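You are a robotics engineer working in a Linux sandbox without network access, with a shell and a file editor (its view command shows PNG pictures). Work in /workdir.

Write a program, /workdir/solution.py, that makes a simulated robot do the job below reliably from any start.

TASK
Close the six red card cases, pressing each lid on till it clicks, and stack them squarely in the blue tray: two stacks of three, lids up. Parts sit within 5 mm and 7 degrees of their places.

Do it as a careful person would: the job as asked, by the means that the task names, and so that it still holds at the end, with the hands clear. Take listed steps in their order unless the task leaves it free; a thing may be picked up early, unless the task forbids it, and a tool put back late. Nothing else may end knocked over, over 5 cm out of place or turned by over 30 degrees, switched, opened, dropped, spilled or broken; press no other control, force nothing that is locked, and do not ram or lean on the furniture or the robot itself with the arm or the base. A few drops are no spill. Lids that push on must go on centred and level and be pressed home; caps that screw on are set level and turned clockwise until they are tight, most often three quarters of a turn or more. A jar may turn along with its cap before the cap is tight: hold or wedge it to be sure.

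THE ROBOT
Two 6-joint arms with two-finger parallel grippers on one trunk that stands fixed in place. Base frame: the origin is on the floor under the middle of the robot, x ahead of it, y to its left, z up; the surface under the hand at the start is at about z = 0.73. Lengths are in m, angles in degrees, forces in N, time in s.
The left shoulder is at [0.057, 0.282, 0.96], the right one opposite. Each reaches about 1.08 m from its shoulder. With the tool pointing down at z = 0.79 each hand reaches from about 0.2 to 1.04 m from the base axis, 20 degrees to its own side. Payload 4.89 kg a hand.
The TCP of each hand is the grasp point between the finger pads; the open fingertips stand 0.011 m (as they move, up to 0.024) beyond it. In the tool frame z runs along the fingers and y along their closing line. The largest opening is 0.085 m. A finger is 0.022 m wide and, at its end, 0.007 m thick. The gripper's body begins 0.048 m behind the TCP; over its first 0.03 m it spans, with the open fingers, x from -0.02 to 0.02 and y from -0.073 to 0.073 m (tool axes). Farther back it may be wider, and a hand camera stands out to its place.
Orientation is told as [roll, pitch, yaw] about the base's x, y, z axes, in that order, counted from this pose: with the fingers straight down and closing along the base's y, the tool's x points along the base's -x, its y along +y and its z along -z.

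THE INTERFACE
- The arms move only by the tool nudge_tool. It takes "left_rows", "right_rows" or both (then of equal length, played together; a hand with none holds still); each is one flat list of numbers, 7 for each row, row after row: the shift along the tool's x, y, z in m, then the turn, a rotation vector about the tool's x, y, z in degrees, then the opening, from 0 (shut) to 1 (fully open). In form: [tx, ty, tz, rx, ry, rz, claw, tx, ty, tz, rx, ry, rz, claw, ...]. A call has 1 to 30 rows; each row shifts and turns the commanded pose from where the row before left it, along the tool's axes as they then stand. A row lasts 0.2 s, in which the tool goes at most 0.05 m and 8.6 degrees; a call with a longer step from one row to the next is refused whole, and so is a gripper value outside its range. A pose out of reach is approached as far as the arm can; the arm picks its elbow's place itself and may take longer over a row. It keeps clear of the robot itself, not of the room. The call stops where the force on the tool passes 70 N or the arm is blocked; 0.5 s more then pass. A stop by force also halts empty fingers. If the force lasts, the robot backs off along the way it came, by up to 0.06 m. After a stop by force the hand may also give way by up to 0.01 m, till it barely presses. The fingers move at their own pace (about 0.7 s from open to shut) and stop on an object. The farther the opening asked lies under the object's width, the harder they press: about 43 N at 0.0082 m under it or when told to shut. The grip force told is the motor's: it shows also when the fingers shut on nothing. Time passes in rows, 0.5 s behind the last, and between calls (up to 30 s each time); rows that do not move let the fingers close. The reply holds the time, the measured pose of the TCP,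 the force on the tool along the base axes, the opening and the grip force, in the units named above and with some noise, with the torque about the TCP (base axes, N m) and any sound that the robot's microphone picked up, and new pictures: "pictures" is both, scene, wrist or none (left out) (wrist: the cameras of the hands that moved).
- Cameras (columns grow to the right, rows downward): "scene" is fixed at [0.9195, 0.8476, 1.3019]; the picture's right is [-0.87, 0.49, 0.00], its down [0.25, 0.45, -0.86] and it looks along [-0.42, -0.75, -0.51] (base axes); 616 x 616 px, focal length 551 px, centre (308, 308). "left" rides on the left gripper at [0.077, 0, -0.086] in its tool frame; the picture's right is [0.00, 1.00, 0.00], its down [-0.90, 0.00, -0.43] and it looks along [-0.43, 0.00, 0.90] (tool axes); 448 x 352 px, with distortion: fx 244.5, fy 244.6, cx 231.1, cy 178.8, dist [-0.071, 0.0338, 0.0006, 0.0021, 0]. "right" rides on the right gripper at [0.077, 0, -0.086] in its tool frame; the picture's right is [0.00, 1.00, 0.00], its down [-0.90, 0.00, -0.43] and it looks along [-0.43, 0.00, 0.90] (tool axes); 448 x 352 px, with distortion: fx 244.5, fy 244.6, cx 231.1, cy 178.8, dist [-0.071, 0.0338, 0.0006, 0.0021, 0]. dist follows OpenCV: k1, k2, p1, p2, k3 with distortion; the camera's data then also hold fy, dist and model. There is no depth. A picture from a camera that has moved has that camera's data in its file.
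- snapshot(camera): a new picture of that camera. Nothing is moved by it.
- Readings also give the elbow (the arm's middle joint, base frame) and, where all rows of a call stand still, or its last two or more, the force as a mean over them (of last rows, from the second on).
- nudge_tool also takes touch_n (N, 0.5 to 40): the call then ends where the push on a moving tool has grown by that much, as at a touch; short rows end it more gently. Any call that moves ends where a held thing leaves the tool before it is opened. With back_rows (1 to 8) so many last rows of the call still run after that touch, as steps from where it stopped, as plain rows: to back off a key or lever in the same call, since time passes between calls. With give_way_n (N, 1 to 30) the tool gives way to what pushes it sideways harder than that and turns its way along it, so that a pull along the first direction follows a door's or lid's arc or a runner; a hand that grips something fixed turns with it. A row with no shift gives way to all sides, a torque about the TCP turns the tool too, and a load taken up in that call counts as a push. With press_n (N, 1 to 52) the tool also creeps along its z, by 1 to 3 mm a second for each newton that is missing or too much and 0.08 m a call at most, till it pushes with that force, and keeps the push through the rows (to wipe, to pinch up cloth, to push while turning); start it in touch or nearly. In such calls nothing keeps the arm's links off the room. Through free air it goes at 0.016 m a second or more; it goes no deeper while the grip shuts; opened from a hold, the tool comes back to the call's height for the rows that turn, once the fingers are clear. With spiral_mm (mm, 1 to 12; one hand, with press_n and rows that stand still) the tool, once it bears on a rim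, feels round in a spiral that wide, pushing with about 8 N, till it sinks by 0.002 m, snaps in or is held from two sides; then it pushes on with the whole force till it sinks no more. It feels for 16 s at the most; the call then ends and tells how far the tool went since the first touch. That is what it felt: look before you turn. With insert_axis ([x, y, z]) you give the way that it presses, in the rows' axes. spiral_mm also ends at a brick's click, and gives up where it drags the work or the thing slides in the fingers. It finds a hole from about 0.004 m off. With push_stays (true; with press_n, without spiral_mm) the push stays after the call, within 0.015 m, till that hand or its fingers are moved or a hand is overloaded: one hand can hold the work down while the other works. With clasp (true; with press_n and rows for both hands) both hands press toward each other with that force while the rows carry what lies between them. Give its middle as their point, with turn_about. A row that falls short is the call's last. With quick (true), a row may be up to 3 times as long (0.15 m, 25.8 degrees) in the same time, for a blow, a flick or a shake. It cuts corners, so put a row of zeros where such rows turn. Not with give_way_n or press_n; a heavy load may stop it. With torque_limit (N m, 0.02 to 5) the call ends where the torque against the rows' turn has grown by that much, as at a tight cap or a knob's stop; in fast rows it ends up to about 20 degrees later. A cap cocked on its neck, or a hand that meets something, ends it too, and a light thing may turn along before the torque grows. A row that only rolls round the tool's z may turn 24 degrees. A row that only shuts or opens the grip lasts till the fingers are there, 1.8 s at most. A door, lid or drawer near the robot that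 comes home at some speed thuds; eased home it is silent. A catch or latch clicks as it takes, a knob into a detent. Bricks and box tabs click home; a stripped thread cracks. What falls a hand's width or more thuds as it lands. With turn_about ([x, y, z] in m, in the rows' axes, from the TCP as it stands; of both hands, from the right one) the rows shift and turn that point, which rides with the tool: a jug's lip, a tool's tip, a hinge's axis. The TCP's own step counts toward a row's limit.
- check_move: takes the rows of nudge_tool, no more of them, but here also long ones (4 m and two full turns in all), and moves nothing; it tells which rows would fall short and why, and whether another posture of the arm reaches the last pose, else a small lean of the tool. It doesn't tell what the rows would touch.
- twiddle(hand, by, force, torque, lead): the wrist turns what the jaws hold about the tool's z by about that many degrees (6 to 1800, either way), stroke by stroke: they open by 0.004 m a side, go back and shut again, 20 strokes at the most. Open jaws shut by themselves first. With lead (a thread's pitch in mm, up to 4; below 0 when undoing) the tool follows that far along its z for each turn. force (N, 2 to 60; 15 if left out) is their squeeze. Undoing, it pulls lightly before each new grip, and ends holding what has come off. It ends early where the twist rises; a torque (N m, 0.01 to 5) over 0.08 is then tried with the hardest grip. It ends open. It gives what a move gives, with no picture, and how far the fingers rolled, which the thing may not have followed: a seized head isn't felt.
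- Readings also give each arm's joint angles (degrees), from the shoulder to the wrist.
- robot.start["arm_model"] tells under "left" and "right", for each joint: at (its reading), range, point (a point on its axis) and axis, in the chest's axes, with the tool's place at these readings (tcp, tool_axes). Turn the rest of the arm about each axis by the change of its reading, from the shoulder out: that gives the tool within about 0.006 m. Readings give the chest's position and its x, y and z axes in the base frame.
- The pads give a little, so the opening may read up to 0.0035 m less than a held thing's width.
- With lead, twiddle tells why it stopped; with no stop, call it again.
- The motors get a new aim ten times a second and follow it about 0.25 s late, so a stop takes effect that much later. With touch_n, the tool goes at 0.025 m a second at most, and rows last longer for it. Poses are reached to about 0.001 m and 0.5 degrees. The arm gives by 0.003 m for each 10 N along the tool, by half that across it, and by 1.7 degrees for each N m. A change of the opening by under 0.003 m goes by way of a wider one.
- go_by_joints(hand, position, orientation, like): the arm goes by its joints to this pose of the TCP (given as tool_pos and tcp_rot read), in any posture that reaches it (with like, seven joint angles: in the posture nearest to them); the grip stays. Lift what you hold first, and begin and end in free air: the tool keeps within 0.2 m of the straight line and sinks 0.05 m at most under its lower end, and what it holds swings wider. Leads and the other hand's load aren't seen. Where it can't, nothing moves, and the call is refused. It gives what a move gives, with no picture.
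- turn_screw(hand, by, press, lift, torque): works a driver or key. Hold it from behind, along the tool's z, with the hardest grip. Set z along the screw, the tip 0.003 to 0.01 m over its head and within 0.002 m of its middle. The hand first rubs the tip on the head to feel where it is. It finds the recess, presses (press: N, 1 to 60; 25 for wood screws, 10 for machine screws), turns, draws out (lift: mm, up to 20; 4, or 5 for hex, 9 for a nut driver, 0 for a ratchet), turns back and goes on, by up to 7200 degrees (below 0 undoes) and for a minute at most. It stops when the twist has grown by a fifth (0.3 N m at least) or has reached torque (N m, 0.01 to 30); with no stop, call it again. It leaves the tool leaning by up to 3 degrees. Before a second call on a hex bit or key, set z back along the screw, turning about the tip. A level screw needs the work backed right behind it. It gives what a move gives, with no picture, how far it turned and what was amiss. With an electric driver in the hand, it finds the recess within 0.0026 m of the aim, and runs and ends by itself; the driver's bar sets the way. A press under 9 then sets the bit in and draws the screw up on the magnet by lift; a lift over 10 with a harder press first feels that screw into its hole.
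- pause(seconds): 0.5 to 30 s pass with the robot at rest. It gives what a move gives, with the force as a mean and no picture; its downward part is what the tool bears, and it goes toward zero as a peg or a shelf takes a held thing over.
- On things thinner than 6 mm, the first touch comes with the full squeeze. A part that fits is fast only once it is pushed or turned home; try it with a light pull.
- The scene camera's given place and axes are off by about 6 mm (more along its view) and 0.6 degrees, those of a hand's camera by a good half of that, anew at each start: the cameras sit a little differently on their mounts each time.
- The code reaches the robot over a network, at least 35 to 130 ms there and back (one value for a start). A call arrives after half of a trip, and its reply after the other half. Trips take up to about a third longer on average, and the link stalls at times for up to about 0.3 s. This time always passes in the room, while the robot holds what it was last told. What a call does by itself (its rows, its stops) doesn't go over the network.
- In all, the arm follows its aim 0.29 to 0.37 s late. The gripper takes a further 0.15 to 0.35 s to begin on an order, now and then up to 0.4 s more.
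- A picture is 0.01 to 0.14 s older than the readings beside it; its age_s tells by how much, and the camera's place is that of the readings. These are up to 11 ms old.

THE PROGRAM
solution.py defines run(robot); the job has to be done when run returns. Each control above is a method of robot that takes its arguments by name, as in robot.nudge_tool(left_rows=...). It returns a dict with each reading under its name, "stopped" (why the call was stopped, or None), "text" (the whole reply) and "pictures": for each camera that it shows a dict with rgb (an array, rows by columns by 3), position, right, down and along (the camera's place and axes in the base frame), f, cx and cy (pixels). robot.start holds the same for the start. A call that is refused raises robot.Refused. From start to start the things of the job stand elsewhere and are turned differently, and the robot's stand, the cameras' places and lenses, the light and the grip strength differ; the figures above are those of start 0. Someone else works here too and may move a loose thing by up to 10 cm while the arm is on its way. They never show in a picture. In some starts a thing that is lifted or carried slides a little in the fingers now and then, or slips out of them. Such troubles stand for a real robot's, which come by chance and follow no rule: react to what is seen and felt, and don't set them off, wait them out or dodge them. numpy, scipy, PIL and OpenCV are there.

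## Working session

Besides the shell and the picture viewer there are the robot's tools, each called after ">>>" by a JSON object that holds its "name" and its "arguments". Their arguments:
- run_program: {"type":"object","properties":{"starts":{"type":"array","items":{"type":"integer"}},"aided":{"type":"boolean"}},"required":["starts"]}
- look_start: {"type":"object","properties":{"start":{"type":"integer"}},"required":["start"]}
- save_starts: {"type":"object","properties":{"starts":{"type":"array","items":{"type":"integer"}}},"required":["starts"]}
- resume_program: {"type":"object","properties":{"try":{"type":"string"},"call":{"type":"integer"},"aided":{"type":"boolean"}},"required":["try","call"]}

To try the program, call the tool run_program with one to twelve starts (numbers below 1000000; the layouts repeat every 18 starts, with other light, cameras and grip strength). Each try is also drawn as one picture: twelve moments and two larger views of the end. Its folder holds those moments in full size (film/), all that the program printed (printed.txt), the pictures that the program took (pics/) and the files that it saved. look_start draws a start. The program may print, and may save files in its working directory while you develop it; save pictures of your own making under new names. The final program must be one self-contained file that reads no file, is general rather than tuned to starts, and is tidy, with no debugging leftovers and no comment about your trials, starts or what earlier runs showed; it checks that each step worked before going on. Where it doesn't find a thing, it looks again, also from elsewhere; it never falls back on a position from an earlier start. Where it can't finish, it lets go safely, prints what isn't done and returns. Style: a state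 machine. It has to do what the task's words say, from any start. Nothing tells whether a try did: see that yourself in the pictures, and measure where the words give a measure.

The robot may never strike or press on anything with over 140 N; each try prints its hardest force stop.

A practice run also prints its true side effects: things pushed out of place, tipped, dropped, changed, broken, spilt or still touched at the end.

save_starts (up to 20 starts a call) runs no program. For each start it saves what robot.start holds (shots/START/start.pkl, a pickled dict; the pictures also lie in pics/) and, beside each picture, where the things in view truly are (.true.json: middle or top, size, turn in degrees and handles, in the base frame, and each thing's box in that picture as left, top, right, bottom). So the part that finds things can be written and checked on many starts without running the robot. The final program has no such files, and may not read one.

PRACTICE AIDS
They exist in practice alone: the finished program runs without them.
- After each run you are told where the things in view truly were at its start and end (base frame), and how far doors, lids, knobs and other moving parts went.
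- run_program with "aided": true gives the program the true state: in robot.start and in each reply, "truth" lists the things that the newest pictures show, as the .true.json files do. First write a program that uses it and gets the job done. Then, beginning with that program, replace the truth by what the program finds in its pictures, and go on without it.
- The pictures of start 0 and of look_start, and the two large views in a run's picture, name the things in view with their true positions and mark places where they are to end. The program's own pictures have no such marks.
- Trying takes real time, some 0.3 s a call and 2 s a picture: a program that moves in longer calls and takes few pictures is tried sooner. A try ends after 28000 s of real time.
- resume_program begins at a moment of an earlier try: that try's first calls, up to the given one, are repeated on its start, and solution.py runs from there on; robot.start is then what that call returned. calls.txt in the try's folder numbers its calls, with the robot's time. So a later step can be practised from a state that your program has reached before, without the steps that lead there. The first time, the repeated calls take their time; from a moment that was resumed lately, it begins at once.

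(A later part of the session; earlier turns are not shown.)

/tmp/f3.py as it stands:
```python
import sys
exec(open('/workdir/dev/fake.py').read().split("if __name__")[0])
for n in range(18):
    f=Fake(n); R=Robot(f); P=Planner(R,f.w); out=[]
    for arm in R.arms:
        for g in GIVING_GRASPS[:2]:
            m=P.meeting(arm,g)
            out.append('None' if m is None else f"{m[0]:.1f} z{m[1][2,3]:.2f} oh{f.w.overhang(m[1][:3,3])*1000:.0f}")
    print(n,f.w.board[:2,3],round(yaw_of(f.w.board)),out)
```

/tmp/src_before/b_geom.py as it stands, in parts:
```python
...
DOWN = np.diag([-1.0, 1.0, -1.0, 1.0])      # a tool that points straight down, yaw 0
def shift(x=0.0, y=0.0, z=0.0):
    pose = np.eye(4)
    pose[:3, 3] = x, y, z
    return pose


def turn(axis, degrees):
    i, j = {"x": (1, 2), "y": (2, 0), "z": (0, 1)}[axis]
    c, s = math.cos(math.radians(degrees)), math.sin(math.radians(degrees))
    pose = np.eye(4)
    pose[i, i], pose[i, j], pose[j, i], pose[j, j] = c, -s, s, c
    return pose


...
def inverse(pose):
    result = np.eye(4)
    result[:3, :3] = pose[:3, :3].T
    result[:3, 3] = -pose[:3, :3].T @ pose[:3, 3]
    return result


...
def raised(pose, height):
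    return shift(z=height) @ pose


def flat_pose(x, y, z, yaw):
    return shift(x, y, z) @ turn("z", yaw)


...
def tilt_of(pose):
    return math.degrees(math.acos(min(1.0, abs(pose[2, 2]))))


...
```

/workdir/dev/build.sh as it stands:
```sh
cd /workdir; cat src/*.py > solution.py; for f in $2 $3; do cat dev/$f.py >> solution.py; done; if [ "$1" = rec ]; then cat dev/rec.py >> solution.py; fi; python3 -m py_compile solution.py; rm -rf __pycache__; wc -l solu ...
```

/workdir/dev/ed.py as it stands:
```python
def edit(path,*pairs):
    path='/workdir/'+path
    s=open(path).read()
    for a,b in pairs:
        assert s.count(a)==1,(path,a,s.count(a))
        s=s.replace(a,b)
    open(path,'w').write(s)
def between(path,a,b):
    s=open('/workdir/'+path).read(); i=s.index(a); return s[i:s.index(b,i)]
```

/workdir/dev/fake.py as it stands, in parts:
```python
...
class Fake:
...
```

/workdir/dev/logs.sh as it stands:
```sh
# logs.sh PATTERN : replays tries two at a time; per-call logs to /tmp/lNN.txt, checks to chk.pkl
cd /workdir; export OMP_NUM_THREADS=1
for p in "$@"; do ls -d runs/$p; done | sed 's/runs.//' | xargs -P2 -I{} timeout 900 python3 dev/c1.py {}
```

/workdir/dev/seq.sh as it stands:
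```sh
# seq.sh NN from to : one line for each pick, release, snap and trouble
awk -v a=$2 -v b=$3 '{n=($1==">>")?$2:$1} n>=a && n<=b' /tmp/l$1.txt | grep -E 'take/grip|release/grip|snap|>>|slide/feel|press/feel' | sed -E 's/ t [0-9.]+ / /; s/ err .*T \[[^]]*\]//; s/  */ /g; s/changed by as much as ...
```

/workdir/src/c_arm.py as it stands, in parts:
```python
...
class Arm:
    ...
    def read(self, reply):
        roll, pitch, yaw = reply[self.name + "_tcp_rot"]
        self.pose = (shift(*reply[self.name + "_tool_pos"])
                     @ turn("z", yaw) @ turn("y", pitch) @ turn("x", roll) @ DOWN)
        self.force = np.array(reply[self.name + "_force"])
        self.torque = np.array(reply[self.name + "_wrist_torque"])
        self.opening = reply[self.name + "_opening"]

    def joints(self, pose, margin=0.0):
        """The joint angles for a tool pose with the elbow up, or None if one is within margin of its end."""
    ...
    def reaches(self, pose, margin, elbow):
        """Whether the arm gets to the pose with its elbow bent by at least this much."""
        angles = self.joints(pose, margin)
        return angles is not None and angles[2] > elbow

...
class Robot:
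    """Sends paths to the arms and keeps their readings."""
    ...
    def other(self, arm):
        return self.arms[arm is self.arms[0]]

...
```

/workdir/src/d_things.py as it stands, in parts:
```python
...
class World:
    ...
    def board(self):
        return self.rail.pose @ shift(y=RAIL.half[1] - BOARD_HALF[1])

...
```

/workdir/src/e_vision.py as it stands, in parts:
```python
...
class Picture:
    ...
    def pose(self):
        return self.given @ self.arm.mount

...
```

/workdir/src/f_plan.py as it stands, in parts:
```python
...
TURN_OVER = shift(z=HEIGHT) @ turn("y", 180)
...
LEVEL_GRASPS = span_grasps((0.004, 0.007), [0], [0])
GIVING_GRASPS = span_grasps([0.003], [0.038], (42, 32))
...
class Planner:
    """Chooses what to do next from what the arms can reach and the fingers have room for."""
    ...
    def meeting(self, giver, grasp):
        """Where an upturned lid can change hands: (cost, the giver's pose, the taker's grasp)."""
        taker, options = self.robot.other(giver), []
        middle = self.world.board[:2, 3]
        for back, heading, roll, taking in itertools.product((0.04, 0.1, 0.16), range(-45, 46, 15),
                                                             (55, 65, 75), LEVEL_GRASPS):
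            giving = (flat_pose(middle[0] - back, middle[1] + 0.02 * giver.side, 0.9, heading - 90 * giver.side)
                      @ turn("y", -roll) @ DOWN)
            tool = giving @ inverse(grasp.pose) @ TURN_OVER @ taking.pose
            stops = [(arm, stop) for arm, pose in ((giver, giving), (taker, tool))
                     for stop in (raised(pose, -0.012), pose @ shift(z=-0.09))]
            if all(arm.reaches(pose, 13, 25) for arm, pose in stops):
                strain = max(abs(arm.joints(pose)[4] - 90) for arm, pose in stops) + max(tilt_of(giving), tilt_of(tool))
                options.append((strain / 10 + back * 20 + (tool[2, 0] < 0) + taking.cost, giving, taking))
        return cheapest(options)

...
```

```bash
cd /workdir; export OMP_NUM_THREADS=1; cat > /tmp/f4.py <<'EOF'
import sys
exec(open('/workdir/dev/fake.py').read().split("if __name__")[0])
def opts(P,giver,grasp,back,side,z):
    taker=P.robot.other(giver); middle=P.world.board[:2,3]; options=[]
    for heading,roll,taking in itertools.product(range(-45,46,15),(55,65,75),LEVEL_GRASPS[:1]):
        giving=(flat_pose(middle[0]-back,middle[1]+side*giver.side,z,heading-90*giver.side)@turn('y',-roll)@DOWN)
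        tool=giving@inverse(grasp.pose)@TURN_OVER@taking.pose
        stops=[(arm,stop) for arm,pose in((giver,giving),(taker,tool)) for stop in(raised(pose,-.012),pose@shift(z=-.09))]
        if all(arm.reaches(pose,13,25) for arm,pose in stops):
            strain=max(abs(arm.joints(pose)[4]-90) for arm,pose in stops)+max(tilt_of(giving),tilt_of(tool))
            options.append((round(strain/10+(tool[2,0]<0),1),heading,roll))
    return min(options,default=None)
for n in (1,6,15,16):
    f=Fake(n); R=Robot(f); P=Planner(R,f.w)
    for arm in R.arms:
        for g in GIVING_GRASPS[:2]:
            print(n,arm.name,round(tilt_of(g.pose)),{(b,z):(o[0] if (o:=opts(P,arm,g,b,.02,z)) else None) for z in(.9,.915,.93) for b in(.04,.1,.16)}.values())
EOF
python3 /tmp/f4.py
```

```text
1 left 42 dict_values([np.float64(12.9), np.float64(13.9), np.float64(13.8), np.float64(12.9), np.float64(13.3), np.float64(13.1), np.float64(12.9), np.float64(13.3), np.float64(13.1)])
1 left 32 dict_values([None, None, None, np.float64(13.9), np.float64(13.9), np.float64(13.8), np.float64(13.9), np.float64(13.9), np.float64(13.8)])
1 right 42 dict_values([np.float64(11.6), np.float64(11.6), np.float64(11.6), np.float64(11.6), np.float64(11.6), np.float64(11.6), np.float64(11.6), np.float64(11.6), np.float64(11.6)])
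1 right 32 dict_values([np.float64(11.9), np.float64(11.9), np.float64(11.9), np.float64(11.9), np.float64(11.9), np.float64(11.9), np.float64(11.9), np.float64(11.9), np.float64(11.9)])
6 left 42 dict_values([None, None, np.float64(13.2), np.float64(13.9), np.float64(13.9), np.float64(13.2), np.float64(13.9), np.float64(13.9), np.float64(13.2)])
6 left 32 dict_values([None, None, np.float64(13.9), None, None, np.float64(13.9), None, None, np.float64(13.9)])
6 right 42 dict_values([np.float64(14.1), np.float64(14.1), np.float64(12.7), np.float64(14.1), np.float64(14.1), np.float64(12.7), np.float64(14.1), np.float64(14.1), np.float64(12.7)])
6 right 32 dict_values([None, None, np.float64(13.3), None, None, np.float64(13.3), None, None, np.float64(13.3)])
15 left 42 dict_values([np.float64(14.0), np.float64(13.9), np.float64(14.0), np.float64(13.5), np.float64(13.5), np.float64(13.4), np.float64(13.5), np.float64(13.5), np.float64(13.4)])
15 left 32 dict_values([None, None, None, np.float64(14.0), np.float64(14.0), np.float64(14.0), np.float64(14.0), np.float64(14.0), np.float64(14.0)])
15 right 42 dict_values([np.float64(13.8), np.float64(12.5), np.float64(11.6), np.float64(13.8), np.float64(12.5), np.float64(11.6), np.float64(13.8), np.float64(12.5), np.float64(11.6)])
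15 right 32 dict_values([np.float64(14.0), np.float64(13.0), np.float64(11.9), np.float64(14.0), np.float64(13.0), np.float64(11.9), np.float64(14.0), np.float64(13.0), np.float64(11.9)])
16 left 42 dict_values([None, None, np.float64(13.4), None, None, np.float64(13.4), None, None, np.float64(13.4)])
16 left 32 dict_values([None, None, np.float64(13.6), None, None, np.float64(13.6), None, None, np.float64(13.6)])
16 right 42 dict_values([None, None, np.float64(13.2), None, None, np.float64(12.9), None, None, np.float64(12.9)])
16 right 32 dict_values([None, None, np.float64(13.6), None, None, np.float64(13.6), None, None, np.float64(13.6)])
```

```bash
cd /workdir; export OMP_NUM_THREADS=1; python3 - <<'EOF'
exec(open('dev/ed.py').read())
edit('src/f_plan.py',
('''        for back, heading, roll, taking in itertools.product((0.04, 0.1, 0.16), range(-45, 46, 15),
                                                             (55, 65, 75), LEVEL_GRASPS):
            giving = (flat_pose(middle[0] - back, middle[1] + 0.02 * giver.side, 0.9, heading - 90 * giver.side)
''','''        for back, rise, heading, roll, taking in itertools.product(
                (0.04, 0.1, 0.13, 0.16, 0.2), (0, 0.015), range(-45, 46, 15), (55, 65, 75), LEVEL_GRASPS):
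            giving = (flat_pose(middle[0] - back, middle[1] + 0.02 * giver.side, 0.9 + rise, heading - 90 * giver.side)
'''),
("options.append((strain / 10 + back * 20 + (tool[2, 0] < 0) + taking.cost, giving, taking))",
 "options.append((strain / 10 + back * 20 + rise * 60 + (tool[2, 0] < 0) + taking.cost, giving, taking))"))
EOF
time python3 /tmp/f3.py;  sh dev/build.sh rec perch
```

```text
0 [0.708 0.005] -90 ['15.5 z0.90 oh-130', '15.8 z0.90 oh-130', '15.4 z0.90 oh-130', '15.7 z0.90 oh-130']
1 [0.658 0.105] -90 ['15.0 z0.90 oh-130', '17.0 z0.92 oh-130', '13.7 z0.90 oh-130', '14.0 z0.90 oh-130']
2 [0.758 0.055] -90 ['15.4 z0.90 oh-130', '16.0 z0.90 oh-130', '14.9 z0.90 oh-130', '15.4 z0.90 oh-130']
3 [0.658 0.105] -90 ['15.0 z0.90 oh-130', '17.0 z0.92 oh-130', '13.7 z0.90 oh-130', '14.0 z0.90 oh-130']
4 [0.708 0.055] -90 ['15.4 z0.90 oh-130', '16.1 z0.90 oh-130', '14.0 z0.90 oh-130', '15.4 z0.90 oh-130']
5 [0.808 0.005] -90 ['16.7 z0.90 oh-70', '17.0 z0.90 oh-70', '16.6 z0.90 oh-70', '16.9 z0.90 oh-70']
6 [0.858 0.055] -90 ['16.9 z0.92 oh-130', '18.4 z0.90 oh-10', '16.2 z0.90 oh-130', '17.2 z0.90 oh-40']
7 [0.708 0.005] -90 ['15.5 z0.90 oh-130', '15.8 z0.90 oh-130', '15.4 z0.90 oh-130', '15.7 z0.90 oh-130']
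8 [0.752 0.033] -135 ['15.5 z0.90 oh-128', '15.9 z0.90 oh-128', '15.1 z0.90 oh-156', '15.5 z0.90 oh-156']
9 [0.758 0.005] -90 ['15.5 z0.90 oh-130', '15.7 z0.90 oh-130', '15.4 z0.90 oh-130', '15.7 z0.90 oh-130']
10 [0.758 0.005] -90 ['15.5 z0.90 oh-130', '15.8 z0.90 oh-130', '15.4 z0.90 oh-130', '15.7 z0.90 oh-130']
11 [ 0.752 -0.038] -135 ['15.0 z0.90 oh-128', '15.5 z0.90 oh-128', '15.5 z0.90 oh-156', '15.9 z0.90 oh-156']
12 [0.758 0.005] -90 ['15.5 z0.90 oh-130', '15.7 z0.90 oh-130', '15.4 z0.90 oh-130', '15.7 z0.90 oh-130']
13 [0.758 0.055] -90 ['15.4 z0.90 oh-130', '16.0 z0.90 oh-130', '14.9 z0.90 oh-130', '15.4 z0.90 oh-130']
14 [0.758 0.055] -90 ['15.4 z0.90 oh-130', '16.0 z0.90 oh-130', '14.9 z0.90 oh-130', '15.4 z0.90 oh-130']
15 [0.809 0.105] -90 ['16.2 z0.90 oh-130', '17.1 z0.92 oh-130', '15.8 z0.90 oh-70', '16.1 z0.90 oh-130']
16 [0.858 0.005] -90 ['17.3 z0.90 oh-40', '17.5 z0.90 oh-40', '17.2 z0.90 oh-40', '17.5 z0.90 oh-40']
17 [0.758 0.055] -90 ['15.4 z0.90 oh-130', '16.0 z0.90 oh-130', '14.9 z0.90 oh-130', '15.4 z0.90 oh-130']
1829 solution.py
real	0m26.657s
user	0m26.499s
sys	0m0.145s
```

>>> {"name": "run_program", "arguments": {"starts": [114,124,109,110,119,123], "aided": true}}

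```text
start 114: the program ran to its end; ended at 1592 s after 873 calls; force stops 0; side effects: none; picture: runs/018_start114/film.png
truly, at the start (base frame, m): red case base middle [0.722, 0.219, 0.753], turned -108.0 degrees; red case base middle [0.853, 0.417, 0.753], turned 87.0 degrees; red case base middle [0.966, 0.255, 0.753], turned -92.0 degrees; red case base middle [0.729, -0.367, 0.753], turned 67.0 degrees; red case base middle [0.742, -0.159, 0.753], turned 179.0 degrees; red case base middle [0.966, -0.305, 0.753], turned -88.0 degrees; red case lid middle [0.738, 0.417, 0.753], turned -92.0 degrees; red case lid middle [0.853, 0.258, 0.753], turned 92.0 degrees; red case lid middle [0.967, 0.415, 0.753], turned -88.0 degrees; red case lid middle [0.767, 0.05, 0.753], turned -98.0 degrees; red case lid middle [0.853, -0.307, 0.753], turned -93.0 degrees; red case lid middle [0.968, -0.145, 0.753], turned 88.0 degrees; closing kit board middle [0.858, 0.055, 0.748], turned -90.0 degrees
truly, at the end (base frame, m): red case base middle [0.899, 0.113, 0.759], turned 180.0 degrees; red case base middle [0.896, 0.111, 0.809], turned 179.0 degrees; red case base middle [0.897, 0.112, 0.784], turned 180.0 degrees; red case base middle [0.897, -0.003, 0.809], turned 0.0 degrees; red case base middle [0.896, -0.003, 0.784], turned 0.0 degrees; red case lid middle [0.898, -0.003, 0.762], turned 180.0 degrees; red case lid middle [0.896, 0.111, 0.812], turned 179.0 degrees; red case lid middle [0.897, 0.112, 0.787], turned 0.0 degrees; red case lid middle [0.896, -0.003, 0.787], turned 0.0 degrees; red case lid middle [0.899, 0.113, 0.762], turned 0.0 degrees; red case lid middle [0.897, -0.003, 0.812], turned 0.0 degrees; reject base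 with a missing corner middle [0.57, 0.76, 0.861], turned 98.0 degrees; ribbed case lid middle [0.42, 0.79, 0.864], turned -7.0 degrees; card case middle [0.42, 0.79, 0.861], turned -7.0 degrees
CLOSE: practice perch
SURVEY: the parts that show do not add up to six cases
SURVEY: the parts that show do not add up to six cases
CLOSE: practice perch
CLOSE: practice perch
CLOSE: practice perch
STACK: the case slipped out of the right hand
Done: six closed cases stand in the tray, in two stacks of three.

start 124: the program ran to its end; ended at 1071 s after 645 calls; force stops 0; side effects: none; picture: runs/018_start124/film.png
truly, at the start (base frame, m): red case base middle [0.741, 0.21, 0.753], turned -87.0 degrees; red case base middle [0.853, 0.367, 0.753], turned 87.0 degrees; red case base middle [0.966, 0.205, 0.753], turned -92.0 degrees; red case base middle [0.74, -0.357, 0.753], turned -93.0 degrees; red case base middle [0.87, -0.202, 0.753], turned 112.0 degrees; red case base middle [0.966, -0.355, 0.753], turned -88.0 degrees; red case lid middle [0.738, 0.367, 0.753], turned -92.0 degrees; red case lid middle [0.853, 0.208, 0.753], turned 92.0 degrees; red case lid middle [0.967, 0.365, 0.753], turned -88.0 degrees; red case lid middle [0.739, -0.198, 0.753], turned -88.0 degrees; red case lid middle [0.853, -0.357, 0.753], turned -93.0 degrees; red case lid middle [0.735, -0.048, 0.753], turned -94.0 degrees
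truly, at the end (base frame, m): red case base middle [0.899, 0.064, 0.759], turned 180.0 degrees; red case base middle [0.853, 0.367, 0.753], turned 87.0 degrees; red case base middle [0.897, 0.064, 0.809], turned 180.0 degrees; red case base middle [0.897, 0.064, 0.784], turned 0.0 degrees; red case base middle [0.899, -0.051, 0.759], turned 180.0 degrees; red case base middle [0.899, -0.053, 0.784], turned 0.0 degrees; red case lid middle [0.845, 0.368, 0.775], turned -3.0 degrees; red case lid middle [0.897, 0.064, 0.812], turned 180.0 degrees; red case lid middle [0.899, -0.053, 0.787], turned 0.0 degrees; red case lid middle [0.897, 0.064, 0.787], turned 0.0 degrees; red case lid middle [0.899, 0.064, 0.762], turned 180.0 degrees; red case lid middle [0.899, -0.051, 0.762], turned 0.0 degrees; ribbed case lid middle [0.42, 0.74, 0.864], turned -7.0 degrees; reject base with a missing corner middle [0.57, 0.71, 0.861], turned 98.0 degrees
CLOSE: practice perch
SURVEY: the parts that show do not add up to six cases
PICK: a finger comes down on something
SURVEY: the parts that show do not add up to six cases
SURVEY: the parts that show do not add up to six cases
PICK: a finger comes down on something
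CLOSE: practice perch
STACK: practice perch
Not done: 1 cases are not stacked, and 1 of them are not closed.

start 109: the program ran to its end; ended at 805 s after 477 calls; force stops 0; side effects: none; picture: runs/018_start109/film.png
truly, at the start (base frame, m): red case base middle [0.532, 0.156, 0.753], turned 132.0 degrees; red case base middle [0.653, 0.467, 0.753], turned 87.0 degrees; red case base middle [0.766, 0.305, 0.753], turned -92.0 degrees; red case base middle [0.537, -0.194, 0.753], turned 109.0 degrees; red case base middle [0.654, -0.098, 0.753], turned 94.0 degrees; red case base middle [0.779, -0.344, 0.752], turned -84.0 degrees; red case lid middle [0.508, 0.456, 0.753], turned 79.0 degrees; red case lid middle [0.653, 0.308, 0.753], turned 92.0 degrees; red case lid middle [0.767, 0.465, 0.753], turned -88.0 degrees; red case lid middle [0.52, -0.012, 0.753], turned -61.0 degrees; red case lid middle [0.653, -0.257, 0.753], turned -93.0 degrees; red case lid middle [0.768, -0.095, 0.753], turned 88.0 degrees; stacking tray middle [0.698, 0.105, 0.749], turned -90.0 degrees; closing kit board middle [0.658, 0.105, 0.748], turned -90.0 degrees
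truly, at the end (base frame, m): red case base middle [0.7, 0.048, 0.809], turned 0.0 degrees; red case base middle [0.699, 0.048, 0.784], turned 180.0 degrees; red case base middle [0.699, 0.163, 0.759], turned 180.0 degrees; red case base middle [0.702, 0.164, 0.809], turned 180.0 degrees; red case base middle [0.701, 0.164, 0.784], turned -1.0 degrees; red case lid middle [0.7, 0.048, 0.812], turned 0.0 degrees; red case lid middle [0.697, 0.048, 0.762], turned 0.0 degrees; red case lid middle [0.702, 0.164, 0.812], turned 180.0 degrees; red case lid middle [0.699, 0.163, 0.762], turned 0.0 degrees; red case lid middle [0.699, 0.048, 0.787], turned 0.0 degrees; red case lid middle [0.701, 0.164, 0.787], turned 180.0 degrees; reject base with a missing corner middle [0.37, 0.81, 0.861], turned 98.0 degrees
CLOSE: practice perch
STACK: no pocket is within reach
STACK: practice perch
Done: six closed cases stand in the tray, in two stacks of three.

start 110: the program ran to its end; ended at 1075 s after 641 calls; force stops 0; side effects: none; picture: runs/018_start110/film.png
truly, at the start (base frame, m): red case base middle [0.636, 0.01, 0.753], turned -30.0 degrees; red case base middle [0.753, 0.417, 0.753], turned 87.0 degrees; red case base middle [0.866, 0.255, 0.753], turned -92.0 degrees; red case base middle [0.62, -0.389, 0.753], turned -78.0 degrees; red case base middle [0.754, -0.148, 0.753], turned 94.0 degrees; red case base middle [0.866, -0.305, 0.753], turned -88.0 degrees; red case lid middle [0.604, 0.492, 0.75], turned -86.0 degrees; red case lid middle [0.713, 0.261, 0.753], turned -142.0 degrees; red case lid middle [0.867, 0.415, 0.753], turned -88.0 degrees; red case lid middle [0.632, -0.203, 0.753], turned 77.0 degrees;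 red case lid middle [0.753, -0.307, 0.753], turned -93.0 degrees; red case lid middle [0.868, -0.145, 0.753], turned 88.0 degrees; closing kit board middle [0.758, 0.055, 0.748], turned -90.0 degrees; stacking tray middle [0.798, 0.055, 0.749], turned -90.0 degrees
truly, at the end (base frame, m): red case base middle [0.799, -0.002, 0.759], turned 0.0 degrees; red case base middle [0.799, 0.114, 0.809], turned 0.0 degrees; red case base middle [0.799, 0.113, 0.759], turned -180.0 degrees; red case base middle [0.799, 0.113, 0.784], turned 0.0 degrees; red case base middle [0.8, -0.003, 0.809], turned 0.0 degrees; red case base middle [0.8, -0.002, 0.784], turned 0.0 degrees; red case lid middle [0.799, 0.114, 0.812], turned 180.0 degrees; red case lid middle [0.799, 0.113, 0.787], turned 0.0 degrees; red case lid middle [0.8, -0.003, 0.812], turned 0.0 degrees; red case lid middle [0.8, -0.002, 0.787], turned 180.0 degrees; red case lid middle [0.799, 0.113, 0.762], turned -180.0 degrees; red case lid middle [0.799, -0.002, 0.762], turned -180.0 degrees; reject base with a missing corner middle [0.47, 0.76, 0.861], turned 98.0 degrees; ribbed case lid middle [0.32, 0.79, 0.864], turned -7.0 degrees; card case middle [0.32, 0.79, 0.861], turned -7.0 degrees
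SLIDE: a finger comes down on something
CLOSE: practice perch
CLOSE: practice perch
CLOSE: the lid is no longer held as it was taken
CLOSE: practice perch
CLOSE: practice perch
Done: six closed cases stand in the tray, in two stacks of three.

start 119: the program ran to its end; ended at 1693 s after 899 calls; force stops 0; side effects: none; picture: runs/018_start119/film.png
truly, at the start (base frame, m): red case base middle [0.769, 0.179, 0.753], turned 128.0 degrees; red case base middle [1.004, 0.222, 0.753], turned 42.0 degrees; red case base middle [0.969, 0.027, 0.753], turned -137.0 degrees; red case base middle [0.412, -0.21, 0.753], turned -138.0 degrees; red case base middle [0.627, -0.196, 0.753], turned -142.0 degrees; red case base middle [0.573, -0.369, 0.753], turned -133.0 degrees; red case lid middle [0.948, 0.356, 0.752], turned 58.0 degrees; red case lid middle [0.892, 0.109, 0.753], turned 47.0 degrees; red case lid middle [1.083, 0.14, 0.753], turned -133.0 degrees; red case lid middle [0.524, -0.097, 0.753], turned -133.0 degrees; red case lid middle [0.492, -0.29, 0.753], turned -138.0 degrees; red case lid middle [0.668, 0.056, 0.753], turned 147.0 degrees; stacking tray middle [0.78, -0.066, 0.749], turned -135.0 degrees; closing kit board middle [0.752, -0.038, 0.748], turned -135.0 degrees; blue t-shirt middle [0.786, -0.635, 0.774]
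truly, at the end (base frame, m): red case base middle [0.969, 0.027, 0.753], turned -137.0 degrees; red case base middle [0.411, -0.211, 0.753], turned -139.0 degrees; red case base middle [0.651, -0.194, 0.753], turned 45.0 degrees; red case base middle [0.875, 0.093, 0.753], turned -135.0 degrees; red case lid middle [0.411, -0.211, 0.756], turned 41.0 degrees; red case lid middle [0.765, 0.147, 0.756], turned 45.0 degrees; red case lid middle [0.928, 0.24, 0.756], turned -136.0 degrees; red case lid middle [0.525, -0.096, 0.753], turned 45.0 degrees; red case lid middle [0.521, -0.26, 0.753], turned 45.0 degrees; red case lid middle [0.668, 0.056, 0.753], turned 147.0 degrees
CLOSE: practice perch
CLOSE: practice perch
CLOSE: the lid is no longer held as it was taken
CLOSE: the lid is no longer held as it was taken
CLOSE: practice perch
SURVEY: the parts that show do not add up to six cases
SURVEY: the parts that show do not add up to six cases
PICK: the fingers did not close on the lid
PICK: the lid is not where it was
CLOSE: practice perch
CLOSE: the base is not where it was
SURVEY: the parts that show do not add up to six cases
SURVEY: the parts that show do not add up to six cases
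PICK: the upturned lid is not where it was
PICK: the upturned lid slipped out of the right hand
line 1563, in pick
    self.hover(arm, part, grasp)
    ~~~~~~~~~~^^^^^^^^^^^^^^^^^^
  File "solution.py", line 1536, in hover
    self.travel(arm, raised(part.pose @ grasp.pose, HOVER), rest=2)
    ~~~~~~~~~~~^^^^^^^^^^^^^^^^^^^^^^^^^^^^^^^^^^^^^^^^^^^^^^^^^^^^
  File "solution.py", line 1332, in travel
    self.play({arm: self.way(arm, goal)}, **options)
    ~~~~~~~~~^^^^^^^^^^^^^^^^^^^^^^^^^^^^^^^^^^^^^^^
  File "solution.py", line 1287, in play
    finished = self.robot.play(paths, **options)
  File "solution.py", line 244, in play
    self.reply = self.link.nudge_tool(**rows, **options)
                 ~~~~~~~~~~~~~~~~~~~~^^^^^^^^^^^^^^^^^^^
  File "solution.py", line 1818, in call
    if len(s.log)>1000 or _time.time()-s.t0>2700: raise RuntimeError('practice limit')
                                                  ^^^^^^^^^^^^^^^^^^^^^^^^^^^^^^^^^^^^
RuntimeError: practice limit

start 123: the program ran to its end; ended at 1254 s after 728 calls; force stops 0; side effects: none; picture: runs/018_start123/film.png
truly, at the start (base frame, m): red case base middle [0.673, 0.232, 0.753], turned -115.0 degrees; red case base middle [0.794, 0.531, 0.753], turned -101.0 degrees; red case base middle [0.916, 0.305, 0.753], turned -92.0 degrees; red case base middle [0.677, -0.35, 0.751], turned -119.0 degrees; red case base middle [0.804, -0.098, 0.753], turned 94.0 degrees; red case base middle [0.916, -0.255, 0.753], turned -88.0 degrees; red case lid middle [0.659, 0.563, 0.749], turned 103.0 degrees; red case lid middle [0.803, 0.308, 0.753], turned 92.0 degrees; red case lid middle [0.917, 0.465, 0.753], turned -88.0 degrees; red case lid middle [0.675, -0.056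, 0.753], turned -163.0 degrees; red case lid middle [0.803, -0.257, 0.753], turned -93.0 degrees; red case lid middle [0.918, -0.095, 0.753], turned 88.0 degrees; closing kit board middle [0.808, 0.105, 0.748], turned -90.0 degrees; stacking tray middle [0.848, 0.105, 0.749], turned -90.0 degrees
truly, at the end (base frame, m): red case base middle [0.847, 0.163, 0.759], turned 0.0 degrees; red case base middle [0.849, 0.046, 0.784], turned 180.0 degrees; red case base middle [0.846, 0.046, 0.809], turned 180.0 degrees; red case base middle [0.848, 0.163, 0.809], turned -180.0 degrees; red case base middle [0.847, 0.163, 0.784], turned 0.0 degrees; red case lid middle [0.849, 0.046, 0.787], turned 0.0 degrees; red case lid middle [0.847, 0.163, 0.762], turned 180.0 degrees; red case lid middle [0.848, 0.163, 0.812], turned 180.0 degrees; red case lid middle [0.847, 0.163, 0.787], turned 0.0 degrees; red case lid middle [0.847, 0.047, 0.762], turned -180.0 degrees; red case lid middle [0.846, 0.046, 0.812], turned 0.0 degrees; reject base with a missing corner middle [0.52, 0.81, 0.861], turned 98.0 degrees; ribbed case lid middle [0.37, 0.84, 0.864], turned -7.0 degrees; card case middle [0.37, 0.84, 0.861], turned -7.0 degrees
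CLOSE: practice perch
PICK: a finger comes down on something
PICK: a finger comes down on something
CLOSE: practice perch
PICK: a finger comes down on something
CLOSE: practice perch
PICK: the base is not where it was
CLOSE: practice perch
Done: six closed cases stand in the tray, in two stacks of three.
```

```bash
cd /workdir; export OMP_NUM_THREADS=1; sh dev/logs.sh '018_*' ; sh dev/seq.sh 124 0 700
```

```text
31 slide/feel r 12 [ 950.2 -354.0 771.2] 0.0853 
39 slide/feel l 10 [952.4 363.2 771.1] 0.085 
49 pick/TAKE r 1 [ 851.1 -393.6 762.7] 0.08 
59 hand_over/TAKE l 1 [739.9 7.0 868.1] 0.0799 
60 hand_over/release/grip r 1 [726.2 -15.8 898.7] 0.0852 
74 close/feel l 10 [741.2 209.9 763.2] 0.0799 9 (left): TOUCH; heard: snap
76 close/push_home/REL l 1 [741.2 210.0 763.5] 0.0851 
85 slide/feel r 13 [ 936.2 -357.5 770.3] 0.0852 
93 pick/TAKE r 1 [ 739.3 -197.5 756.4] 0.08 
107 close/push_home r 7 [ 740.6 -357.5 759.2] 0.08 heard: snap
109 close/push_home/REL r 1 [ 740.1 -358.3 758.5] 0.0851 
118 pick/TAKE l 1 [737.6 365.4 757.6] 0.0801 
 >> 123 CLOSE: practice perch
129 rec/put_down/REL l 1 [852.1 366.7 780.1] 0.0853 
 >> 151 SURVEY: the parts that show do not add up to six cases
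 >> 183 PICK: a finger comes down on something
 >> 205 SURVEY: the parts that show do not add up to six cases
 >> 226 SURVEY: the parts that show do not add up to six cases
254 pick/TAKE r 1 [735.3 -46.1 758.6] 0.0801 
269 close/push_home r 7 [ 869.0 -199.0 761.4] 0.0801 heard: snap
271 close/push_home/REL r 1 [ 868.9 -199.0 760.7] 0.085 
 >> 283 PICK: a finger comes down on something
314 pick/TAKE l 1 [929.5 204.3 772.2] 0.0022 
320 move/put_down/put_down/REL l 1 [722.8 64.6 771.9] 0.0179 
328 pick/TAKE l 1 [852.6 207.4 758.7] 0.0799 
 >> 333 CLOSE: practice perch
338 rec/put_down/REL l 1 [759.2 66.7 781.1] 0.0853 
368 pick/TAKE r 1 [760.4 65.6 780.3] 0.0801 
381 close/push_home r 7 [759.0 68.0 760.6] 0.0801 heard: snap
383 close/push_home/REL r 1 [758.3 67.9 760.3] 0.0852 
393 pick/TAKE l 1 [953.2 424.2 774.0] 0.0018 
400 move/put_down/put_down/REL l 1 [917.1 247.0 774.0] 0.0177 
406 pick/TAKE l 1 [846.2 179.1 761.2] 0.08 
416 hand_over/TAKE r 1 [738.5 5.3 867.6] 0.0799 
417 hand_over/release/grip l 1 [727.0 25.3 899.6] 0.0851 
433 close/push_home r 7 [ 943.6 -356.8 759.1] 0.0799 heard: snap
435 close/push_home/REL r 1 [ 944.5 -356.4 759.3] 0.0852 
443 pick/TAKE r 1 [ 869.8 -199.1 769.9] 0.0801 
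455 stack/REL r 1 [897.8 -51.3 776.0] 0.085 
465 pick/TAKE l 1 [742.3 209.6 771.4] 0.0801 
475 stack/REL l 1 [897.8 64.1 777.6] 0.0852 
485 pick/TAKE r 1 [ 740.1 -358.5 761.8] 0.0798 
 >> 490 STACK: practice perch
494 rec/put_down/REL r 1 [760.6 67.8 786.7] 0.0854 
524 pick/TAKE l 1 [761.6 67.5 791.5] 0.08 
535 stack/REL l 1 [898.3 64.0 797.4] 0.0854 
546 pick/TAKE r 1 [ 946.3 -356.3 761.2] 0.0801 
556 stack/REL r 1 [899.3 -52.7 792.5] 0.0854 
567 pick/TAKE l 1 [756.8 65.5 763.0] 0.0802 
577 stack/REL l 1 [896.1 63.5 818.9] 0.0851 
 >> 644 Not done: 1 cases are not stacked, and 1 of them are not closed.
```

```bash
cd /workdir; export OMP_NUM_THREADS=1; (for s in 124 114 109; do python3 dev/s3.py 018_start$s; done > /tmp/a.txt 2>&1 &  for s in 119 123 110; do python3 dev/s3.py 018_start$s; done > /tmp/b.txt 2>&1; wait); cat /tmp/a.txt /tmp/b.txt
```

```text
018_start124 4 ok bbbbbblllluu [0, 0] 9s  
018_start124 132 MISS bbbccllllu [0, 0] 7s [('lid', [850, 367, 775], 0)] 
     lid at [ 852.0  367.4  744.3] e [  2.0   0.4 -30.7] yaw -89 tilt 9/0
018_start124 153 ok bbbbcclllu [0, 0] 10s [('lid', [850, 367, 775], 0)] 
     lid at [ 849.8  346.3  775.0] e [ -0.2 -20.7  -0.0] yaw 1 tilt 0/0
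018_start124 186 MISS bbbccllluu [0, 0] 10s [('lid', [851, 367, 775], 0)] 
     upturned lid at [ 850.3  386.2  765.1] e [-0.7 19.2 -9.9] yaw 1 tilt 15/0
     lid at [ 850.0  346.3  775.0] e [ -1.0 -20.7  -0.0] yaw 1 tilt 0/0
018_start124 207 MISS bbbccllluu [0, 0] 10s [('lid', [851, 367, 775], 0)] 
     upturned lid at [ 852.3  388.3  760.6] e [  1.3  21.3 -14.4] yaw 0 tilt 15/0
     lid at [ 850.0  346.3  775.0] e [ -1.0 -20.7  -0.0] yaw 1 tilt 0/0
018_start124 228 MISS bbbccllllu [0, 0] 10s [('lid', [851, 367, 775], 0)] 
     lid at [ 849.4  388.8  758.0] e [ -1.6  21.8 -17.0] yaw 0 tilt 21/0
     lid at [ 850.0  346.3  775.0] e [ -1.0 -20.7  -0.0] yaw 1 tilt 0/0
018_start124 286 MISS bbccclllu [0, 0] 11s [('lid', [851, 367, 775], 0)] 
     lid at [ 849.8  338.8  764.8] e [ -1.2 -28.2 -10.2] yaw 1 tilt 42/0
     lid at [ 849.4  388.8  758.0] e [ -1.6  21.8 -17.0] yaw 0 tilt 21/0
018_start124 341 MISS bbccclllu [0, 0] 15s [('lid', [851, 367, 775], 0), ('lid', [759, 66, 775], 0)] 
     lid at [ 849.4  388.8  758.0] e [ -1.6  21.8 -17.0] yaw 0 tilt 21/0
     lid at [ 849.8  338.8  764.8] e [ -1.2 -28.2 -10.2] yaw 1 tilt 42/0
018_start124 497 MISS cccll [1, 1] 10s [('base', [761, 68, 778], 0), ('lid', [845, 368, 775], 0), ('lid', [761, 68, 781], 0)] 
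     lid at [ 849.4  388.8  758.0] e [  4.4  20.8 -17.0] yaw 0 tilt 21/0
     lid at [ 849.8  338.8  764.8] e [  4.8 -29.2 -10.2] yaw 1 tilt 42/0
018_start124 582 MISS ll [2, 3] 7s [('lid', [845, 368, 775], 0)] 
     lid at [ 843.8  340.3  775.4] e [ -1.2 -27.7   0.4] yaw -0 tilt 3/0
     lid at [ 849.4  388.8  758.0] e [  4.4  20.8 -17.0] yaw 0 tilt 21/0
018_start124 603 MISS ll [2, 3] 7s [('lid', [845, 368, 775], 0)] 
     lid at [ 874.1  344.5  750.2] e [ 29.1 -23.5 -24.8] yaw 1 tilt 3/0
     lid at [ 849.4  388.8  758.0] e [  4.4  20.8 -17.0] yaw 0 tilt 21/0
018_start124 624 MISS ll [2, 3] 8s [('lid', [845, 368, 775], 0)] 
     lid at [ 846.8  383.4  774.6] e [ 1.8 15.4 -0.4] yaw -1 tilt 2/0
     lid at [ 874.1  344.5  750.2] e [ 29.1 -23.5 -24.8] yaw 1 tilt 3/0
018_start114 4 ok bbbbbblllluu [0, 0] 13s  
018_start114 143 MISS bbccclluu [0, 0] 10s [('lid', [742, -160, 775], 0)] 
     upturned lid at [ 741.2 -159.8  751.3] e [ -0.8   0.2 -23.7] yaw -90 tilt 1/0
018_start114 164 MISS bbccclluu [0, 0] 9s [('lid', [742, -160, 775], 0)] 
     upturned lid at [ 741.3 -160.4  751.1] e [ -0.7  -0.4 -23.9] yaw -90 tilt 2/0
018_start114 186 MISS bbccclllu [0, 0] 9s [('lid', [742, -160, 775], 0)] 
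     lid at [ 741.4 -159.6  751.0] e [ -0.6   0.4 -24.0] yaw -90 tilt 0/0
018_start114 238 MISS bbccclllu [0, 0] 16s [('lid', [929, 256, 775], 0)] 
     lid at [ 741.4 -159.6  751.0] e [-226.6  -14.6   -2.0] yaw -89 tilt 0/0
018_start114 284 MISS bbccclllu [0, 0] 13s [('lid', [927, 255, 775], 0)] 
     lid at [ 964.5  253.2  754.1] e [ 37.5  -1.8 -20.9] yaw -89 tilt 6/0
     lid at [ 741.4 -159.6  751.0] e [-226.6  -14.6   -2.0] yaw -89 tilt 0/0
018_start114 378 MISS bbcccllll [0, 0] 19s [('base', [733, -284, 776], 0), ('lid', [927, 255, 775], 0)] 
     lid at [ 964.5  253.2  754.1] e [ 37.5  -1.8 -20.9] yaw -89 tilt 6/0
     lid at [ 735.5 -285.0  775.0] e [-202.5   22.0   19.0] yaw 88 tilt 0/0
018_start114 693 MISS bcclll [1, 1] 9s [('lid', [927, 255, 775], 0)] 
     lid at [ 761.9 -127.6  753.0] e [-41.1 149.4  -3.0] yaw -43 tilt 0/0
018_start114 793 ok bl [2, 3] 3s  
018_start114 852 ok  [3, 3] 1s  
018_start109 7 ok bbbbbblllluu [0, 0] 9s  
018_start109 222 ok bcccccl [0, 0] 9s [('lid', [540, -34, 775], 0)] 
018_start109 278 ok cccccc [0, 0] 5s  
018_start109 337 ok ccccc [1, 0] 8s [('base', [656, -94, 778], 0), ('lid', [656, -94, 781], 0)] 
018_start109 456 ok  [3, 3] 1s  
018_start119 4 ok bbbbbblllluu [0, 0] 5s  
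018_start119 50 ok bbbbbblllluu [0, 0] 7s [('lid', [626, -195, 775], 0)] 
018_start119 88 ok bbbbbbllluuu [0, 0] 9s [('lid', [492, -291, 775], 0)] 
     upturned lid at [ 491.0 -292.9  775.0] e [-1.0 -1.9 -0.0] yaw -0 tilt 0/0
018_start119 159 ok bbbbbbllluuu [0, 0] 7s  
018_start119 209 ok bbbbbblllluu [0, 0] 10s [('lid', [492, -292, 775], 0)] 
     lid at [ 475.4 -308.1  766.0] e [-16.6 -16.1  -9.0] yaw -0 tilt 20/0
018_start119 258 MISS bbbbblllluuu [0, 0] 14s [('lid', [492, -292, 775], 0), ('lid', [629, -198, 775], 0)] 
     upturned lid at [ 630.8 -199.8  751.3] e [  1.8  -1.8 -23.7] yaw 89 tilt 1/0
     lid at [ 475.4 -308.1  766.0] e [-16.6 -16.1  -9.0] yaw -0 tilt 20/0
018_start119 278 MISS bbbbblllluuu [0, 0] 14s [('lid', [492, -292, 775], 0), ('lid', [629, -198, 775], 0)] 
     upturned lid at [ 631.2 -199.6  751.5] e [  2.2  -1.6 -23.5] yaw 89 tilt 1/0
     lid at [ 475.4 -308.1  766.0] e [-16.6 -16.1  -9.0] yaw -0 tilt 20/0
018_start119 297 MISS bbbbblllluuu [0, 0] 15s [('lid', [492, -292, 775], 0), ('lid', [629, -198, 775], 0)] 
     upturned lid at [ 631.5 -199.9  751.2] e [  2.5  -1.9 -23.8] yaw 89 tilt 2/0
     lid at [ 475.4 -308.1  766.0] e [-16.6 -16.1  -9.0] yaw -0 tilt 20/0
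018_start119 383 ok bbbbbblllllu [0, 0] 12s [('lid', [517, -285, 773], 16)] 
     lid at [ 649.1 -194.2  757.0] e [109.1 -82.2   4.0] yaw 1 tilt 2/0
     base at [ 531.5 -312.4  756.1] e [-44.5  65.6   3.1] yaw -0 tilt 2/0
     lid at [ 485.8 -279.4  780.9] e [-31.2   5.6   7.9] yaw -89 tilt 14/16
018_start119 407 ok bbbbbblllllu [0, 0] 14s [('lid', [517, -285, 773], 16)] 
     lid at [ 651.2 -194.2  753.0] e [111.2 -82.2  -0.0] yaw 0 tilt 0/0
     lid at [ 517.5 -286.4  777.3] e [ 0.5 -1.4  4.3] yaw 1 tilt 12/16
     base at [ 531.5 -312.4  756.1] e [-44.5  65.6   3.1] yaw -0 tilt 2/0
018_start119 495 ok bbbbbcllllu [0, 0] 10s [('base', [539, -115, 775], 180)] 
     lid at [ 538.5 -116.5  780.2] e [-1.5 -4.5 27.2] yaw 90 tilt 1/0
     base at [ 544.6 -277.8  753.0] e [-36.4 103.2   0.0] yaw 0 tilt 0/0
018_start119 576 MISS bbbbclllluu [0, 0] 8s  
     lid at [ 652.6 -196.0  753.0] e [103.6  79.0  -0.0] yaw -0 tilt 0/180
018_start119 596 MISS bbbbclllluu [0, 0] 8s  
     lid at [ 652.7 -196.7  753.0] e [103.7  78.3  -0.0] yaw -0 tilt 0/180
018_start119 616 MISS bbbbclllluu [0, 0] 8s  
     lid at [ 652.7 -195.5  753.0] e [103.7  79.5  -0.0] yaw 0 tilt 0/180
018_start119 713 MISS bbbccllllu [0, 0] 6s  
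     lid at [ 652.5 -197.1  753.0] e [112.5 -85.1  -0.0] yaw 90 tilt 0/0
018_start119 753 MISS bbcclllluu [0, 0] 6s  
     upturned lid at [ 579.2 -380.5  753.0] e [  58.2 -120.5    0.0] yaw -0 tilt 0/0
     lid at [ 651.6 -198.0  753.0] e [111.6 -86.0  -0.0] yaw -90 tilt 0/0
018_start123 4 ok bbbbbblllluu [0, 0] 10s  
018_start123 77 ok bbbbbblllluu [0, 0] 12s [('lid', [803, 310, 775], 0)] 
     lid at [ 803.4  329.0  775.0] e [ 0.4 19.0 -0.0] yaw -1 tilt 0/0
018_start123 111 ok bbbbbblllluu [0, 0] 13s [('lid', [804, 310, 775], 0)] 
     lid at [ 804.0  324.5  775.0] e [ 0.0 14.5 -0.0] yaw -0 tilt 0/0
018_start123 180 ok bbbbbcllllu [0, 0] 11s [('lid', [806, 313, 775], 0)] 
     lid at [ 807.3  328.1  775.0] e [ 1.3 15.1 -0.0] yaw 0 tilt 0/0
018_start123 232 ok bbbbbclllll [0, 0] 11s [('lid', [806, 313, 775], 0), ('lid', [676, -55, 775], 0)] 
     lid at [ 807.3  328.1  775.0] e [ 1.3 15.1 -0.0] yaw 0 tilt 0/0
018_start123 300 ok bbbbccllll [0, 0] 11s [('lid', [806, 314, 775], 0)] 
018_start123 363 ok bbbccclll [0, 0] 9s [('lid', [806, -101, 778], 0)] 
018_start123 423 ok bbccccll [0, 0] 6s  
018_start123 540 ok bcccccl [0, 0] 10s [('lid', [688, -195, 775], 0)] 
018_start123 707 ok  [3, 3] 2s  
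018_start110 4 ok bbbbbblllluu [0, 0] 10s [('base', [620, -389, 753], 10)] 
018_start110 65 ok bbbbbblllluu [0, 0] 10s [('base', [620, -389, 753], 10)] 
018_start110 120 ok bbbbbblllluu [0, 0] 14s [('base', [620, -389, 753], 10), ('lid', [751, 417, 775], 0)] 
018_start110 251 ok bbbccclll [0, 0] 11s [('base', [620, -389, 753], 10), ('lid', [634, -203, 775], 0)] 
018_start110 315 ok bbccccll [0, 0] 7s [('base', [620, -389, 753], 10)] 
018_start110 354 ok bbccccll [0, 0] 11s [('base', [620, -390, 753], 10), ('lid', [746, -147, 778], 0)] 
018_start110 442 ok bcccccl [0, 0] 11s [('lid', [640, -246, 775], 0)] 
018_start110 620 ok  [3, 3] 1s  
```

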